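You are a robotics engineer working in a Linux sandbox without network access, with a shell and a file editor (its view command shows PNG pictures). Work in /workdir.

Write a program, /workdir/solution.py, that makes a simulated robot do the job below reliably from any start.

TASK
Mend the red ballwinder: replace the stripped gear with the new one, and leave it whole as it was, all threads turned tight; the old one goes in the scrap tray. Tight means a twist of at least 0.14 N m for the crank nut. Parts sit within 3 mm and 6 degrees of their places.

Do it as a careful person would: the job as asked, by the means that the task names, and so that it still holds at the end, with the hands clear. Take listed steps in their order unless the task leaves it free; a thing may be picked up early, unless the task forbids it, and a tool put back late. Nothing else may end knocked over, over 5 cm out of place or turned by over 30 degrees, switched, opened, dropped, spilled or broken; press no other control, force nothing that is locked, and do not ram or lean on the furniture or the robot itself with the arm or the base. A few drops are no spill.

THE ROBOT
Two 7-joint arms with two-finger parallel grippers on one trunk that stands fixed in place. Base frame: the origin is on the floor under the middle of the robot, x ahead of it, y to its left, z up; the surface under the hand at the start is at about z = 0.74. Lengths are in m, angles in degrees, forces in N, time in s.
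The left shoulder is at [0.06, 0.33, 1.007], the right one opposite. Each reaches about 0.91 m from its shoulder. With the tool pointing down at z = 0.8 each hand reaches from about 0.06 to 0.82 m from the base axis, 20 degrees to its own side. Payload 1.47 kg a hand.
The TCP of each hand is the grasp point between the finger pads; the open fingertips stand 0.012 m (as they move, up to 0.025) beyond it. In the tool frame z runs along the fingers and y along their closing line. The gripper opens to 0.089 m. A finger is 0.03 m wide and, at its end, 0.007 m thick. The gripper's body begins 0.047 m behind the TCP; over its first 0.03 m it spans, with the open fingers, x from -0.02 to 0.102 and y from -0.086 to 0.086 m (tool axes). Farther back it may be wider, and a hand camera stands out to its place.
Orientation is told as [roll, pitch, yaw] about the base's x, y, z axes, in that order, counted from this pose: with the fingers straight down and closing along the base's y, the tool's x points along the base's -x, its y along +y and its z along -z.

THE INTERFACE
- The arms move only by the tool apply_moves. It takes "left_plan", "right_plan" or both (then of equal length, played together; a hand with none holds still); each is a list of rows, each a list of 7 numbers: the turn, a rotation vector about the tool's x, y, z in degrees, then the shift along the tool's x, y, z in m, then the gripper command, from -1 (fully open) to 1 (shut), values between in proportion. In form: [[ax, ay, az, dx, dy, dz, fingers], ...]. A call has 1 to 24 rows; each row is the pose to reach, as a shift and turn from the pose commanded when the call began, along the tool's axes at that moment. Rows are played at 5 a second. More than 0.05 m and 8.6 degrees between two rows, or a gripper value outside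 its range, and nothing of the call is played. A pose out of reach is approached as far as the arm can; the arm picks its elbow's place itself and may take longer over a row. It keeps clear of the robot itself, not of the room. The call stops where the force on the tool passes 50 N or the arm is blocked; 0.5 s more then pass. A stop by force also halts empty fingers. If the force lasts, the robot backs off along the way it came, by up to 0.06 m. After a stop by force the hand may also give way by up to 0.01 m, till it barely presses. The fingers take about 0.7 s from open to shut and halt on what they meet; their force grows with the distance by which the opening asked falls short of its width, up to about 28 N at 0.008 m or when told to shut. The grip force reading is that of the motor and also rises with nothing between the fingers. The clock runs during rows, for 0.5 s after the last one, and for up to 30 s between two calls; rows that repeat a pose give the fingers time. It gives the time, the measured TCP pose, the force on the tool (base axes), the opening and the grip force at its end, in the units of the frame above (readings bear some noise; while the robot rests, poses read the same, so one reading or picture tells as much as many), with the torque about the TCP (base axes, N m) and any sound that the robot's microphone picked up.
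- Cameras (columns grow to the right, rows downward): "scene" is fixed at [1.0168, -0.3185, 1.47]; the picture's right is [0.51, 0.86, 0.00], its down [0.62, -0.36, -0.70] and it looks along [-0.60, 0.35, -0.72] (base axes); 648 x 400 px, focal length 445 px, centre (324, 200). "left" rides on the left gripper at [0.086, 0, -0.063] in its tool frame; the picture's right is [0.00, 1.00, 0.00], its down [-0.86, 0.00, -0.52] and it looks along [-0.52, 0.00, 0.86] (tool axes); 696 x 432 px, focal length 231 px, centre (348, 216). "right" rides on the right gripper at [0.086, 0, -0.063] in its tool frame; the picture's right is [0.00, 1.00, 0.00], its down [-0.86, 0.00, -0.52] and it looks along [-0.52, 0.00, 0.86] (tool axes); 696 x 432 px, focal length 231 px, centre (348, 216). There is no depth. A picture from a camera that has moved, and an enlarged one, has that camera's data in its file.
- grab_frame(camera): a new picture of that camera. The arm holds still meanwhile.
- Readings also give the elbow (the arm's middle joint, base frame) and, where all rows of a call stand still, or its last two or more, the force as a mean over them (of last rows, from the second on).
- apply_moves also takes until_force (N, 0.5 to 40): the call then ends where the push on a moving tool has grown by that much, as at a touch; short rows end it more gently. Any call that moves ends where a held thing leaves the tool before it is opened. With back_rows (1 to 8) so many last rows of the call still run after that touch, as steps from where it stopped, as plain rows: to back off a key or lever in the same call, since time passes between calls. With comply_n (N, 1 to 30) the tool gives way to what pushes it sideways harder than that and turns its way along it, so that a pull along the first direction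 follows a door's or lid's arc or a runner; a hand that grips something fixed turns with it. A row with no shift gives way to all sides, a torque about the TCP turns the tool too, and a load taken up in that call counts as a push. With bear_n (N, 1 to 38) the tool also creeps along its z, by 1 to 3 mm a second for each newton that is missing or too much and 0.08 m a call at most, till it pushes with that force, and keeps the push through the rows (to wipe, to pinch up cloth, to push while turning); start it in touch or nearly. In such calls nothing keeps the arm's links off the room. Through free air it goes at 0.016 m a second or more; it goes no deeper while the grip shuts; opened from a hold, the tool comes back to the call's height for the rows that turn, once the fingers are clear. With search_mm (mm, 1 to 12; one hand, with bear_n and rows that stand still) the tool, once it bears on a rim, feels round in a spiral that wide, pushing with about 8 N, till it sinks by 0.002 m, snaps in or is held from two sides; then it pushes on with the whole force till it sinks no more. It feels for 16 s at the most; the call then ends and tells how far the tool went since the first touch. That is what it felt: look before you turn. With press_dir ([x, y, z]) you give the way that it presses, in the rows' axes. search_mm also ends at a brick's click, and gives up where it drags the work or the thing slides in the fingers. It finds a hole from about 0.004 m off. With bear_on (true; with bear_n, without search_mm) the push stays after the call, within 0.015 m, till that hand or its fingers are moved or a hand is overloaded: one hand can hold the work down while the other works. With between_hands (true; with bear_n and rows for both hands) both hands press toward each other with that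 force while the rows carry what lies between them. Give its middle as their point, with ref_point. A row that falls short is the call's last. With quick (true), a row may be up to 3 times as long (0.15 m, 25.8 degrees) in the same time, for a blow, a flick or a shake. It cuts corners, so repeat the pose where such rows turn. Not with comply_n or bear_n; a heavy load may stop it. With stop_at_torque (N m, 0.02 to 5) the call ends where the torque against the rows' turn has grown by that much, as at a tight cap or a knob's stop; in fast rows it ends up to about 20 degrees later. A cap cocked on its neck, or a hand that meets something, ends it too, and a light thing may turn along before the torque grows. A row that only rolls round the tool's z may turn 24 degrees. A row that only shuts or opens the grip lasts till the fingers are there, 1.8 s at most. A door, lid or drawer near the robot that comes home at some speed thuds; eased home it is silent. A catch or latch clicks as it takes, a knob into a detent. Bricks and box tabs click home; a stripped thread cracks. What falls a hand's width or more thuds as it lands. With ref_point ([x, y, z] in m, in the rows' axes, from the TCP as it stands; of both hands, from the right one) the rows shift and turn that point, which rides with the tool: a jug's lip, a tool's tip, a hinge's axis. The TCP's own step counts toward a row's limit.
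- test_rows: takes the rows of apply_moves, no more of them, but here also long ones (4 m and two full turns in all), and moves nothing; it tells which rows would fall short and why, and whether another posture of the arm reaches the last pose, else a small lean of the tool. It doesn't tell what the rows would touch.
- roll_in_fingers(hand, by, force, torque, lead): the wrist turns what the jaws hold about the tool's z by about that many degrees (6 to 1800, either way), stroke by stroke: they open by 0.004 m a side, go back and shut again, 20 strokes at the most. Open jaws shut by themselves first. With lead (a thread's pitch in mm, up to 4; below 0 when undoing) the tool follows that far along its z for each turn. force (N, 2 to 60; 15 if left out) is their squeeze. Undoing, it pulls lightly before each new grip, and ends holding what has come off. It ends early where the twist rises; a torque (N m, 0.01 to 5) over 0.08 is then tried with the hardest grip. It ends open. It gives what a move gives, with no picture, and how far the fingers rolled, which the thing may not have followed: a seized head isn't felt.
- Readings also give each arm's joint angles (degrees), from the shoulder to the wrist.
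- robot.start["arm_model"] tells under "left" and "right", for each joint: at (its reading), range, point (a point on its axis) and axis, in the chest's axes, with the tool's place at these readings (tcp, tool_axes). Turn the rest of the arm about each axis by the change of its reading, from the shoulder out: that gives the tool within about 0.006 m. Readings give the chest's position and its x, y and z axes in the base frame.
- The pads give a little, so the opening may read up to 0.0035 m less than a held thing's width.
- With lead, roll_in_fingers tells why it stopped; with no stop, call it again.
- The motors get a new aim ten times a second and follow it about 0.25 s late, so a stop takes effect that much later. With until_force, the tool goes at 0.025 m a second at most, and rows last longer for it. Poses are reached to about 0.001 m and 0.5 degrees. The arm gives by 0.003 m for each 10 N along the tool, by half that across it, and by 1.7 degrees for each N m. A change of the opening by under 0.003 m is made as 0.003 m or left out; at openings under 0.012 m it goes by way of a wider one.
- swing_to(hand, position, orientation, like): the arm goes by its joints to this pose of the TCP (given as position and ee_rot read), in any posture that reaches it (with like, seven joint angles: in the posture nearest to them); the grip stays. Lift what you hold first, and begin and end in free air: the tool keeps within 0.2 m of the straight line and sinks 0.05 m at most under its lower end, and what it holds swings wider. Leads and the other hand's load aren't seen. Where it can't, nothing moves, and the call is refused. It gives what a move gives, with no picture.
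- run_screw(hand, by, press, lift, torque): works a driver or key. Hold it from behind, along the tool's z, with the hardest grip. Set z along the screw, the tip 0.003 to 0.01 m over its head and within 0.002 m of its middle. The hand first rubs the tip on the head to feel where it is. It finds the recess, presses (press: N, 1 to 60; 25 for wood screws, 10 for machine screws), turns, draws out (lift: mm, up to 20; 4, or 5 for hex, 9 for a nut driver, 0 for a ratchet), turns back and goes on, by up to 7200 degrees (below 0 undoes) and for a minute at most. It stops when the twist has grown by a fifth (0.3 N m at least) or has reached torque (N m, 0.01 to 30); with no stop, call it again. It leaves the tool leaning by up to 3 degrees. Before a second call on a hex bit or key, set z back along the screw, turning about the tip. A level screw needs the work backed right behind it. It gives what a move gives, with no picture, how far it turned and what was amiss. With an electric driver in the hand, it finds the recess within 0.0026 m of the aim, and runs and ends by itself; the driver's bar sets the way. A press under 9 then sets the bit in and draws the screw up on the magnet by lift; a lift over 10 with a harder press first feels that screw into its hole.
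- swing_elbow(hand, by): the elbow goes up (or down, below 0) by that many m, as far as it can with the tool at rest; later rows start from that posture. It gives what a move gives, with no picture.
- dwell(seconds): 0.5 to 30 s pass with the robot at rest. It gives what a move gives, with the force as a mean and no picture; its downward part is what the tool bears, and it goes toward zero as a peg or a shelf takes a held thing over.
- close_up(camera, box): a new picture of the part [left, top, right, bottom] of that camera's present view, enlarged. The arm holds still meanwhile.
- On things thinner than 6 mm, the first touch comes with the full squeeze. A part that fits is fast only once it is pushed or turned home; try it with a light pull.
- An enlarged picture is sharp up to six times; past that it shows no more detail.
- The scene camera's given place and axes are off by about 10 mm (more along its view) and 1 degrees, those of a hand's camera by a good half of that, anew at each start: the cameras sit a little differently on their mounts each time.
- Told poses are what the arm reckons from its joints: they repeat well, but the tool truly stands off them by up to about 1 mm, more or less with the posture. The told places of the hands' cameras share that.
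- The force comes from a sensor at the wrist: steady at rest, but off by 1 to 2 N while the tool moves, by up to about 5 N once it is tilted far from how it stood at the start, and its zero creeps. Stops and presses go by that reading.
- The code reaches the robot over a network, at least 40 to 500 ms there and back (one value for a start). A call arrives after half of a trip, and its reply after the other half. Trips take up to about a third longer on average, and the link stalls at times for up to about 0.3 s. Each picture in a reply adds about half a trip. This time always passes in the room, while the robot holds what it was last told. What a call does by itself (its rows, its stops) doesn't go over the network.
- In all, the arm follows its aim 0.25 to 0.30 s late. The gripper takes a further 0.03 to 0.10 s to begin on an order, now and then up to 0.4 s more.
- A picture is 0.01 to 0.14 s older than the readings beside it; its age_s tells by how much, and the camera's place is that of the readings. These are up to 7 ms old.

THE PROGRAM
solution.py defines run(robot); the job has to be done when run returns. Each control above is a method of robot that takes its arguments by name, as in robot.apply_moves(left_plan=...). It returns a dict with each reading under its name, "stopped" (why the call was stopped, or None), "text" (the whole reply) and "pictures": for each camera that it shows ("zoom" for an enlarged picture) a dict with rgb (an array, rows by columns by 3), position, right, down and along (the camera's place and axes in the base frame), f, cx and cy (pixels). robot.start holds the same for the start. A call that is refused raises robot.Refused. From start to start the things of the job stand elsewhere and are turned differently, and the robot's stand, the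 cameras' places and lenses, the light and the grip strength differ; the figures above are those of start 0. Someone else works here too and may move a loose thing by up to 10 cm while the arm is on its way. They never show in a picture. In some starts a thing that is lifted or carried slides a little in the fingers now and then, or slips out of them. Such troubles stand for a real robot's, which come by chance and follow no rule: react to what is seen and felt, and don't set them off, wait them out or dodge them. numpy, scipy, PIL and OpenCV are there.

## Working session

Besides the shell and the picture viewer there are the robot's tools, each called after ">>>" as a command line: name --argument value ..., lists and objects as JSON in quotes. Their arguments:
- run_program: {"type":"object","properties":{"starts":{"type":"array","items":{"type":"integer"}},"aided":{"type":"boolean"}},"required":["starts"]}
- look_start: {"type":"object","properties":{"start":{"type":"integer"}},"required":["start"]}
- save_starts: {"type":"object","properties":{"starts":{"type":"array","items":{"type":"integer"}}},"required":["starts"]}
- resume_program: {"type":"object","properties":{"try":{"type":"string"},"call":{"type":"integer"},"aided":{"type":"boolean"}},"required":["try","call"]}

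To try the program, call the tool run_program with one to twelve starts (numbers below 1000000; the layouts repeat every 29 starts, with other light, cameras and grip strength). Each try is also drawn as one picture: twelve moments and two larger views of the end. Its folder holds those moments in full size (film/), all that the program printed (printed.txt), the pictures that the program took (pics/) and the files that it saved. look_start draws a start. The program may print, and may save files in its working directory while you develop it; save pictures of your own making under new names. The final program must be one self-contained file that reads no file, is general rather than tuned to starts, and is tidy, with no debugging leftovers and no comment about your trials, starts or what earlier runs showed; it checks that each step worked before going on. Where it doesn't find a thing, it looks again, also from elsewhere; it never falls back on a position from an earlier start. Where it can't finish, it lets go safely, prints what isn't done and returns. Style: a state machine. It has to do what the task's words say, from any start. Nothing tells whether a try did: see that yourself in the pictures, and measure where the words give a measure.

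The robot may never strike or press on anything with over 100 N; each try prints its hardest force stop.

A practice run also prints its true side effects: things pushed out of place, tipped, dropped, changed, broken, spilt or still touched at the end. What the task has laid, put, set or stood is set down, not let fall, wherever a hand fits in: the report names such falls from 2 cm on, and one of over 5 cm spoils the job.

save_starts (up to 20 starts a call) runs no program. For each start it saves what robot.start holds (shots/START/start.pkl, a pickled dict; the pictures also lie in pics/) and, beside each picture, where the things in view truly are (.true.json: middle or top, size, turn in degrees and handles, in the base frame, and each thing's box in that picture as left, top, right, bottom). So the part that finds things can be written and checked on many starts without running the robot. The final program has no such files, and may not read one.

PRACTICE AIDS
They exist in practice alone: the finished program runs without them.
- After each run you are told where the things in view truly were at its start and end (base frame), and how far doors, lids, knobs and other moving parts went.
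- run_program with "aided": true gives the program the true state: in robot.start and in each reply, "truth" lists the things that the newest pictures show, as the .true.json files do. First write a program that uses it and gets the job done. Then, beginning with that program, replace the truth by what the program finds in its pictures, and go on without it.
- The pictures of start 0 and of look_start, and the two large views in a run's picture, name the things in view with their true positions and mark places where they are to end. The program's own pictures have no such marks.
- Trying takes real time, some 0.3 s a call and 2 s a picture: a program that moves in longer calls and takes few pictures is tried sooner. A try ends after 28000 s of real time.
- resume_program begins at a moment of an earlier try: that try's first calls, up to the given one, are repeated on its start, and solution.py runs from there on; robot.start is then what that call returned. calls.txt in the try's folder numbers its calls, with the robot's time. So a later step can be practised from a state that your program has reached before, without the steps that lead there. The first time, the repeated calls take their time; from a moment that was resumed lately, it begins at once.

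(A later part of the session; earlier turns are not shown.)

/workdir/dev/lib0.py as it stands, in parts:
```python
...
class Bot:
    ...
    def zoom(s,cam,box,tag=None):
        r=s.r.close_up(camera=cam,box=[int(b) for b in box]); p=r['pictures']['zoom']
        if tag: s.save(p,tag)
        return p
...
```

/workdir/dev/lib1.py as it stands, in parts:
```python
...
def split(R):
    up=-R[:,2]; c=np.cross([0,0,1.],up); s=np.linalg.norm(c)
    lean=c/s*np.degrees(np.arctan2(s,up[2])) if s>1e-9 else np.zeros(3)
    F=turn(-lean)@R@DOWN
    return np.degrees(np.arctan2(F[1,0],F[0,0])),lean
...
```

>>> run_program --starts '[8901,8903,8908,8910,8912,8914,8917,8921,8924,8926,8927,8920]'

```text
start 8901: the program ran to its end; ended at 900 s after 307 calls; force stops 0; side effects: none; picture: runs/031_start8901/film.png
truly, at the start (base frame, m): ballwinder base middle [0.611, 0.042, 0.798], turned 24.0 degrees; new gear middle [0.767, 0.266, 0.765], turned -11.0 degrees; gear guard middle [0.579, 0.027, 0.78], turned 24.0 degrees; ballwinder crank middle [0.578, 0.006, 0.81], turned 24.0 degrees; crank nut middle [0.57, 0.023, 0.81], turned 24.0 degrees; scrap tray top [0.706, -0.165, 0.744], turned 101.0 degrees; scrap tray middle [0.706, -0.165, 0.75], turned 101.0 degrees; repair board middle [0.715, 0.247, 0.751], turned 92.0 degrees
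truly, at the end (base frame, m): ballwinder base middle [0.611, 0.042, 0.798], turned 24.0 degrees; new gear middle [0.569, 0.024, 0.779], turned -36.0 degrees; gear guard middle [0.578, 0.027, 0.78], turned 24.0 degrees; ballwinder crank middle [0.577, 0.007, 0.81], turned 23.0 degrees; crank nut middle [0.57, 0.023, 0.81], turned 177.0 degrees; stripped gear middle [0.707, -0.165, 0.76], turned 4.0 degrees; scrap tray top [0.706, -0.165, 0.744], turned 101.0 degrees
Done: the new gear is in, the nut is tight and the old gear is in the tray.

start 8903: the program ran to its end; ended at 939 s after 322 calls; force stops 0; side effects: none; picture: runs/031_start8903/film.png
truly, at the start (base frame, m): ballwinder base middle [0.572, -0.045, 0.798], turned 55.0 degrees; new gear middle [0.601, 0.236, 0.765], turned -50.0 degrees; gear guard middle [0.552, -0.074, 0.78], turned 55.0 degrees; ballwinder crank middle [0.562, -0.092, 0.81], turned 55.0 degrees; crank nut middle [0.547, -0.082, 0.81], turned 55.0 degrees; scrap tray top [0.648, -0.279, 0.744], turned 88.0 degrees; scrap tray middle [0.648, -0.279, 0.75], turned 88.0 degrees
truly, at the end (base frame, m): ballwinder base middle [0.572, -0.045, 0.798], turned 55.0 degrees; new gear middle [0.546, -0.082, 0.779], turned -67.0 degrees; gear guard middle [0.553, -0.074, 0.78], turned 55.0 degrees; ballwinder crank middle [0.562, -0.093, 0.81], turned 54.0 degrees; crank nut middle [0.546, -0.082, 0.81], turned 160.0 degrees; stripped gear middle [0.649, -0.279, 0.76], turned 35.0 degrees; scrap tray top [0.648, -0.279, 0.744], turned 88.0 degrees; scrap tray middle [0.648, -0.279, 0.75], turned 88.0 degrees; repair board middle [0.635, 0.203, 0.751], turned 96.0 degrees
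FIT: the left hand was stopped: stopped in row 24 (left hand): the held thing left the tool; the commanded pose is now the measured one
Done: the new gear is in, the nut is tight and the old gear is in the tray.

start 8908: the program ran to its end; ended at 912 s after 310 calls; force stops 0; side effects: none; picture: runs/031_start8908/film.png
truly, at the start (base frame, m): ballwinder base middle [0.643, 0.015, 0.798], turned 103.0 degrees; new gear middle [0.679, 0.217, 0.765], turned 33.0 degrees; gear guard middle [0.651, -0.019, 0.78], turned 103.0 degrees; ballwinder crank middle [0.672, -0.024, 0.81], turned 103.0 degrees; crank nut middle [0.653, -0.029, 0.81], turned 103.0 degrees; scrap tray top [0.771, -0.252, 0.744], turned 102.0 degrees
truly, at the end (base frame, m): ballwinder base middle [0.643, 0.015, 0.798], turned 103.0 degrees; new gear middle [0.653, -0.029, 0.779], turned -76.0 degrees; gear guard middle [0.651, -0.019, 0.78], turned 103.0 degrees; ballwinder crank middle [0.671, -0.024, 0.81], turned 102.0 degrees; crank nut middle [0.653, -0.029, 0.81], turned 180.0 degrees; stripped gear middle [0.76, -0.252, 0.76], turned 85.0 degrees; scrap tray top [0.771, -0.252, 0.744], turned 102.0 degrees
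Done: the new gear is in, the nut is tight and the old gear is in the tray.

start 8910: the program ran to its end; ended at 828 s after 304 calls; force stops 0; side effects: none; picture: runs/031_start8910/film.png
truly, at the start (base frame, m): ballwinder base middle [0.577, -0.03, 0.798], turned 61.0 degrees; new gear middle [0.715, 0.259, 0.765], turned 66.0 degrees; gear guard middle [0.56, -0.061, 0.78], turned 61.0 degrees; ballwinder crank middle [0.572, -0.078, 0.81], turned 61.0 degrees; crank nut middle [0.555, -0.069, 0.81], turned 61.0 degrees; stripped gear middle [0.555, -0.069, 0.779], turned 61.0 degrees; scrap tray top [0.693, -0.257, 0.744], turned 70.0 degrees; repair board middle [0.696, 0.208, 0.751], turned 84.0 degrees
truly, at the end (base frame, m): ballwinder base middle [0.577, -0.03, 0.798], turned 61.0 degrees; new gear middle [0.555, -0.069, 0.779], turned 62.0 degrees; gear guard middle [0.56, -0.061, 0.78], turned 61.0 degrees; ballwinder crank middle [0.571, -0.078, 0.81], turned 60.0 degrees; crank nut middle [0.555, -0.069, 0.81], turned 120.0 degrees; stripped gear middle [0.693, -0.256, 0.76], turned 43.0 degrees; scrap tray top [0.693, -0.257, 0.744], turned 70.0 degrees; small yellow t-shirt middle [0.648, -0.458, 0.751], its own corners (two of the hem, then the upper outer ends) [[0.632, -0.346, 0.754], [0.707, -0.355, 0.748], [0.717, -0.435, 0.749], [0.586, -0.422, 0.751]], the middle of its top edge [0.655, -0.347, 0.75], 27% lying open
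Done: the new gear is in, the nut is tight and the old gear is in the tray.

start 8912: the program ran to its end; ended at 824 s after 298 calls; force stops 0; side effects: none; picture: runs/031_start8912/film.png
truly, at the start (base frame, m): ballwinder base middle [0.622, -0.039, 0.798], turned 71.0 degrees; new gear middle [0.648, 0.124, 0.765], turned 45.0 degrees; gear guard middle [0.611, -0.072, 0.78], turned 71.0 degrees; ballwinder crank middle [0.626, -0.088, 0.81], turned 71.0 degrees; crank nut middle [0.608, -0.081, 0.81], turned 71.0 degrees; stripped gear middle [0.608, -0.082, 0.779], turned 71.0 degrees; scrap tray top [0.673, -0.28, 0.744], turned 113.0 degrees; repair board middle [0.668, 0.162, 0.751], turned 65.0 degrees
truly, at the end (base frame, m): ballwinder base middle [0.622, -0.039, 0.798], turned 71.0 degrees; new gear middle [0.607, -0.082, 0.779], turned 11.0 degrees; gear guard middle [0.611, -0.073, 0.78], turned 71.0 degrees; ballwinder crank middle [0.625, -0.087, 0.81], turned 71.0 degrees; crank nut middle [0.607, -0.081, 0.81], turned -141.0 degrees; stripped gear middle [0.675, -0.281, 0.76], turned 50.0 degrees; scrap tray top [0.673, -0.28, 0.744], turned 113.0 degrees; small yellow t-shirt middle [0.632, -0.517, 0.751], its own corners (two of the hem, then the upper outer ends) [[0.613, -0.406, 0.754], [0.688, -0.412, 0.748], [0.701, -0.492, 0.749], [0.569, -0.482, 0.751]], the middle of its top edge [0.636, -0.406, 0.75], 27% lying open; scrap tray middle [0.673, -0.28, 0.75], turned 113.0 degrees
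Done: the new gear is in, the nut is tight and the old gear is in the tray.

start 8914: the program ran to its end; ended at 773 s after 288 calls; force stops 0; side effects: none; picture: runs/031_start8914/film.png
truly, at the start (base frame, m): ballwinder base middle [0.634, 0.01, 0.798], turned 101.0 degrees; new gear middle [0.636, 0.2, 0.763], turned -147.0 degrees; gear guard middle [0.641, -0.024, 0.78], turned 101.0 degrees; ballwinder crank middle [0.661, -0.03, 0.81], turned 101.0 degrees; crank nut middle [0.643, -0.034, 0.81], turned 101.0 degrees; stripped gear middle [0.643, -0.034, 0.779], turned 101.0 degrees; scrap tray top [0.704, -0.245, 0.744], turned 92.0 degrees; repair board middle [0.701, 0.199, 0.751], turned 89.0 degrees; scrap tray middle [0.704, -0.245, 0.75], turned 92.0 degrees
truly, at the end (base frame, m): ballwinder base middle [0.634, 0.01, 0.798], turned 101.0 degrees; new gear middle [0.642, -0.034, 0.779], turned -139.0 degrees; gear guard middle [0.64, -0.024, 0.78], turned 101.0 degrees; ballwinder crank middle [0.661, -0.03, 0.81], turned 100.0 degrees; crank nut middle [0.643, -0.034, 0.81], turned -80.0 degrees; stripped gear middle [0.704, -0.247, 0.76], turned 81.0 degrees; scrap tray top [0.704, -0.245, 0.744], turned 92.0 degrees
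Done: the new gear is in, the nut is tight and the old gear is in the tray.

start 8917: the program ran to its end; ended at 915 s after 273 calls; force stops 0; side effects: none; picture: runs/031_start8917/film.png
truly, at the start (base frame, m): ballwinder base middle [0.623, 0.103, 0.798], turned 83.0 degrees; new gear middle [0.578, 0.311, 0.762], turned -83.0 degrees; gear guard middle [0.619, 0.068, 0.78], turned 83.0 degrees; ballwinder crank middle [0.637, 0.056, 0.81], turned 83.0 degrees; crank nut middle [0.618, 0.058, 0.81], turned 83.0 degrees; scrap tray top [0.688, -0.1, 0.744], turned 77.0 degrees
truly, at the end (base frame, m): ballwinder base middle [0.623, 0.102, 0.798], turned 83.0 degrees; new gear middle [0.617, 0.058, 0.779], turned -98.0 degrees; gear guard middle [0.619, 0.067, 0.78], turned 83.0 degrees; ballwinder crank middle [0.636, 0.056, 0.81], turned 83.0 degrees; crank nut middle [0.617, 0.058, 0.81], turned 83.0 degrees; stripped gear middle [0.687, -0.1, 0.76], turned 64.0 degrees; scrap tray top [0.688, -0.1, 0.744], turned 77.0 degrees; repair board middle [0.655, 0.294, 0.751], turned 106.0 degrees
Done: the new gear is in, the nut is tight and the old gear is in the tray.

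start 8921: the program ran to its end; ended at 817 s after 294 calls; force stops 0; side effects: none; picture: runs/031_start8921/film.png
truly, at the start (base frame, m): ballwinder base middle [0.576, 0.027, 0.798], turned 75.0 degrees; new gear middle [0.613, 0.23, 0.765], turned -10.0 degrees; gear guard middle [0.567, -0.007, 0.78], turned 75.0 degrees; ballwinder crank middle [0.583, -0.021, 0.81], turned 75.0 degrees; crank nut middle [0.565, -0.017, 0.81], turned 75.0 degrees; scrap tray top [0.691, -0.218, 0.744], turned 102.0 degrees; scrap tray middle [0.691, -0.218, 0.75], turned 102.0 degrees
truly, at the end (base frame, m): ballwinder base middle [0.576, 0.027, 0.798], turned 75.0 degrees; new gear middle [0.564, -0.016, 0.779], turned -45.0 degrees; gear guard middle [0.567, -0.007, 0.78], turned 75.0 degrees; ballwinder crank middle [0.583, -0.022, 0.81], turned 74.0 degrees; crank nut middle [0.564, -0.017, 0.81], turned 120.0 degrees; stripped gear middle [0.69, -0.217, 0.76], turned 61.0 degrees; scrap tray top [0.691, -0.218, 0.744], turned 102.0 degrees; repair board middle [0.655, 0.235, 0.751], turned 95.0 degrees
Done: the new gear is in, the nut is tight and the old gear is in the tray.

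start 8924: the program ran to its end; ended at 802 s after 291 calls; force stops 0; side effects: none; picture: runs/031_start8924/film.png
truly, at the start (base frame, m): ballwinder base middle [0.678, 0.01, 0.798], turned 63.0 degrees; new gear middle [0.648, 0.241, 0.765], turned -97.0 degrees; gear guard middle [0.662, -0.021, 0.78], turned 63.0 degrees; ballwinder crank middle [0.674, -0.039, 0.81], turned 63.0 degrees; crank nut middle [0.657, -0.03, 0.81], turned 63.0 degrees; scrap tray top [0.611, -0.21, 0.744], turned 82.0 degrees; scrap tray middle [0.611, -0.21, 0.75], turned 82.0 degrees; small yellow t-shirt middle [0.646, -0.458, 0.751], its own corners (two of the hem, then the upper outer ends) [[0.616, -0.35, 0.754], [0.691, -0.349, 0.748], [0.712, -0.426, 0.749], [0.58, -0.43, 0.751]], the middle of its top edge [0.638, -0.347, 0.75], 27% lying open
truly, at the end (base frame, m): ballwinder base middle [0.678, 0.01, 0.798], turned 63.0 degrees; new gear middle [0.657, -0.03, 0.779], turned -117.0 degrees; gear guard middle [0.662, -0.021, 0.78], turned 63.0 degrees; ballwinder crank middle [0.674, -0.039, 0.81], turned 62.0 degrees; crank nut middle [0.657, -0.03, 0.81], turned 122.0 degrees; stripped gear middle [0.611, -0.212, 0.76], turned 44.0 degrees; scrap tray top [0.611, -0.21, 0.744], turned 82.0 degrees; repair board middle [0.6, 0.24, 0.751], turned 71.0 degrees; scrap tray middle [0.611, -0.21, 0.75], turned 82.0 degrees; small yellow t-shirt middle [0.646, -0.458, 0.751], its own corners (two of the hem, then the upper outer ends) [[0.616, -0.35, 0.754], [0.691, -0.349, 0.748], [0.712, -0.426, 0.749], [0.58, -0.43, 0.751]], the middle of its top edge [0.638, -0.347, 0.75], 27% lying open
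Done: the new gear is in, the nut is tight and the old gear is in the tray.

start 8926: the program ran to its end; ended at 881 s after 330 calls; force stops 0; side effects: none; picture: runs/031_start8926/film.png
truly, at the start (base frame, m): ballwinder base middle [0.588, 0.096, 0.798], turned 8.0 degrees; new gear middle [0.746, 0.302, 0.765], turned 155.0 degrees; gear guard middle [0.553, 0.091, 0.78], turned 8.0 degrees; ballwinder crank middle [0.546, 0.071, 0.81], turned 8.0 degrees; crank nut middle [0.543, 0.09, 0.81], turned 8.0 degrees; scrap tray top [0.688, -0.223, 0.744], turned 88.0 degrees; repair board middle [0.7, 0.263, 0.751], turned 78.0 degrees
truly, at the end (base frame, m): ballwinder base middle [0.586, 0.095, 0.798], turned 9.0 degrees; new gear middle [0.542, 0.089, 0.779], turned 129.0 degrees; gear guard middle [0.552, 0.09, 0.78], turned 8.0 degrees; ballwinder crank middle [0.545, 0.07, 0.81], turned 8.0 degrees; crank nut middle [0.542, 0.089, 0.81], turned -173.0 degrees; stripped gear middle [0.686, -0.223, 0.76], turned -31.0 degrees; scrap tray top [0.688, -0.223, 0.744], turned 88.0 degrees; small yellow t-shirt middle [0.677, -0.425, 0.751], its own corners (two of the hem, then the upper outer ends) [[0.657, -0.315, 0.754], [0.732, -0.32, 0.748], [0.745, -0.4, 0.749], [0.614, -0.392, 0.751]], the middle of its top edge [0.679, -0.314, 0.75], 27% lying open
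PICK: the fingers didn't close on the guard
PICK: the guard isn't where it was
Done: the new gear is in, the nut is tight and the old gear is in the tray.

start 8927: the program ran to its end; ended at 876 s after 318 calls; force stops 0; side effects: none; picture: runs/031_start8927/film.png
truly, at the start (base frame, m): ballwinder base middle [0.661, -0.031, 0.798], turned 79.0 degrees; new gear middle [0.69, 0.292, 0.765], turned 0.0 degrees; gear guard middle [0.655, -0.066, 0.78], turned 79.0 degrees; ballwinder crank middle [0.672, -0.079, 0.81], turned 79.0 degrees; crank nut middle [0.653, -0.076, 0.81], turned 79.0 degrees; stripped gear middle [0.653, -0.076, 0.779], turned 79.0 degrees; scrap tray top [0.672, -0.209, 0.744], turned 85.0 degrees; scrap tray middle [0.672, -0.209, 0.75], turned 85.0 degrees; small yellow t-shirt middle [0.652, -0.443, 0.751], its own corners (two of the hem, then the upper outer ends) [[0.636, -0.332, 0.754], [0.711, -0.339, 0.748], [0.722, -0.419, 0.749], [0.591, -0.408, 0.751]], the middle of its top edge [0.658, -0.332, 0.75], 27% lying open
truly, at the end (base frame, m): ballwinder base middle [0.661, -0.032, 0.798], turned 80.0 degrees; new gear middle [0.653, -0.076, 0.779], turned -40.0 degrees; gear guard middle [0.655, -0.067, 0.78], turned 80.0 degrees; ballwinder crank middle [0.672, -0.079, 0.81], turned 78.0 degrees; crank nut middle [0.653, -0.076, 0.81], turned 151.0 degrees; stripped gear middle [0.672, -0.209, 0.76], turned 81.0 degrees; scrap tray top [0.672, -0.209, 0.744], turned 85.0 degrees; small yellow t-shirt middle [0.652, -0.443, 0.751], its own corners (two of the hem, then the upper outer ends) [[0.636, -0.332, 0.754], [0.711, -0.339, 0.748], [0.722, -0.419, 0.749], [0.591, -0.408, 0.751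]], the middle of its top edge [0.658, -0.332, 0.75], 27% lying open
PICK: the fingers met something on the way to the guard
PICK: the guard isn't where it was
Done: the new gear is in, the nut is tight and the old gear is in the tray.

start 8920: the program ran to its end; ended at 873 s after 307 calls; force stops 0; side effects: none; picture: runs/031_start8920/film.png
truly, at the start (base frame, m): ballwinder base middle [0.638, 0.027, 0.798], turned -108.0 degrees; new gear middle [0.737, -0.269, 0.765], turned -159.0 degrees; gear guard middle [0.649, 0.061, 0.78], turned -108.0 degrees; ballwinder crank middle [0.634, 0.076, 0.81], turned -108.0 degrees; crank nut middle [0.652, 0.07, 0.81], turned -108.0 degrees; stripped gear middle [0.652, 0.07, 0.779], turned -108.0 degrees; scrap tray top [0.689, 0.234, 0.744], turned -80.0 degrees; scrap tray middle [0.689, 0.234, 0.75], turned -80.0 degrees; repair board middle [0.744, -0.223, 0.751], turned -93.0 degrees; small yellow t-shirt middle [0.63, 0.44, 0.751], its own corners (two of the hem, then the upper outer ends) [[0.671, 0.335, 0.754], [0.596, 0.326, 0.748], [0.567, 0.402, 0.749], [0.698, 0.419, 0.751]], the middle of its top edge [0.649, 0.33, 0.75], 27% lying open
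truly, at the end (base frame, m): ballwinder base middle [0.638, 0.028, 0.798], turned -108.0 degrees; new gear middle [0.652, 0.07, 0.779], turned -111.0 degrees; gear guard middle [0.649, 0.061, 0.78], turned -108.0 degrees; ballwinder crank middle [0.634, 0.076, 0.81], turned -109.0 degrees; crank nut middle [0.652, 0.07, 0.81], turned -154.0 degrees; stripped gear middle [0.688, 0.233, 0.76], turned -88.0 degrees; scrap tray top [0.689, 0.234, 0.744], turned -80.0 degrees; bead organiser red lid middle [0.319, -0.545, 0.786], turned to -0.0 degrees (shut 0.0, open 110.0); bead organiser orange lid middle [0.279, -0.55, 0.786], turned to -0.0 degrees (shut 0.0, open 110.0); bead organiser yellow lid middle [0.24, -0.554, 0.786], turned to -0.0 degrees (shut 0.0, open 110.0); bead organiser green lid middle [0.2, -0.559, 0.786], turned to -0.0 degrees (shut 0.0, open 110.0); bead organiser middle [0.22, -0.559, 0.772], turned -173.0 degrees; bead organiser blue lid middle [0.161, -0.564, 0.786], turned to -0.0 degrees (shut 0.0, open 110.0); small yellow t-shirt middle [0.63, 0.44, 0.751], its own corners (two of the hem, then the upper outer ends) [[0.671, 0.335, 0.754], [0.596, 0.326, 0.748], [0.567, 0.402, 0.749], [0.698, 0.419, 0.751]], the middle of its top edge [0.649, 0.33, 0.75], 27% lying open; bead organiser purple lid middle [0.122, -0.568, 0.786], turned to -0.0 degrees (shut 0.0, open 110.0)
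truly, parts that move: bead organiser red lid turns from 0 (shut) to 110 (open) degrees: -0 at the start, -0 to -0 on the way, -0 at the end; bead organiser orange lid turns from 0 (shut) to 110 (open) degrees: -0 at the start, -0 to -0 on the way, -0 at the end; bead organiser yellow lid turns from 0 (shut) to 110 (open) degrees: -0 at the start, -0 to -0 on the way, -0 at the end; bead organiser green lid turns from 0 (shut) to 110 (open) degrees: -0 at the start, -0 to -0 on the way, -0 at the end; bead organiser blue lid turns from 0 (shut) to 110 (open) degrees: -0 at the start, -0 to -0 on the way, -0 at the end; bead organiser purple lid turns from 0 (shut) to 110 (open) degrees: -0 at the start, -0 to -0 on the way, -0 at the end
Done: the new gear is in, the nut is tight and the old gear is in the tray.
```

```bash
cd /workdir && md5sum solution.py runs/031_start8927/solution.py && python - <<'EOF'
import cv2,glob,numpy as np
rows=[]
for s,back in ((8903,(2,1)),(8926,(2,1)),(8927,(2,1))):
    C=[l.split() for l in open(f'runs/031_start{s}/calls.txt')]
    T=[float(l[1]) for l in C if l[3]=='close_up']; G=[float(l[1]) for l in C if l[3]=='grab_frame' and float(l[1])>300]
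    F=sorted(glob.glob(f'runs/031_start{s}/pics/*zoom.png')); i=sum(t<G[0] for t in T); row=[]
    for k in (i-2,i-1,i):
        im=cv2.resize(cv2.imread(F[k]),(330,205)); cv2.putText(im,f'{s} {T[k]:.0f}s',(4,18),0,.6,(0,255,0),2); row.append(im)
    rows.append(np.hstack(row))
cv2.imwrite('/tmp/m.png',np.vstack(rows))
EOF
```

```text
bd19955d3e346109658226ba3343f931  solution.py
bd19955d3e346109658226ba3343f931  runs/031_start8927/solution.py
```

View /tmp/m.png

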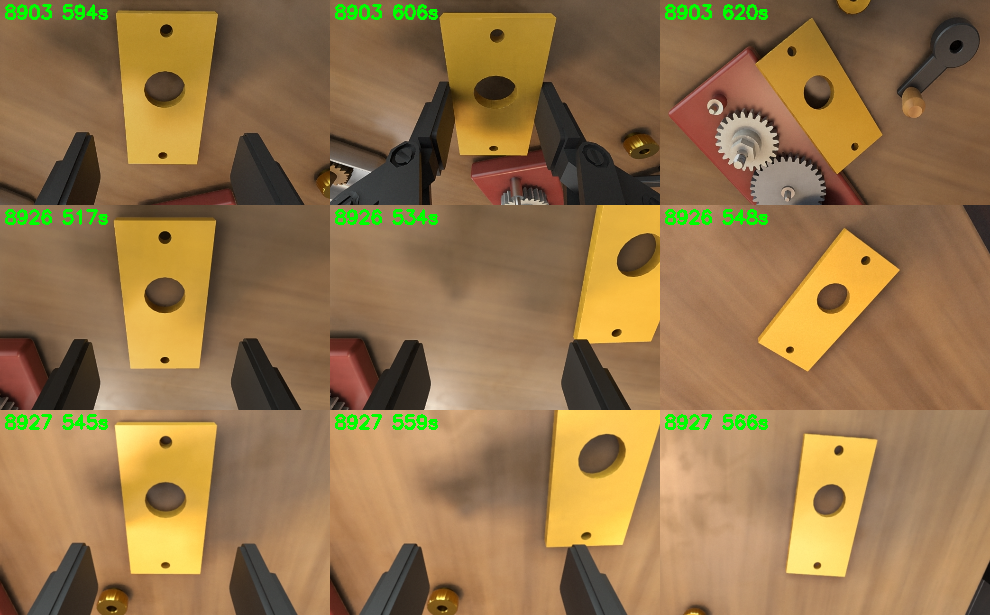

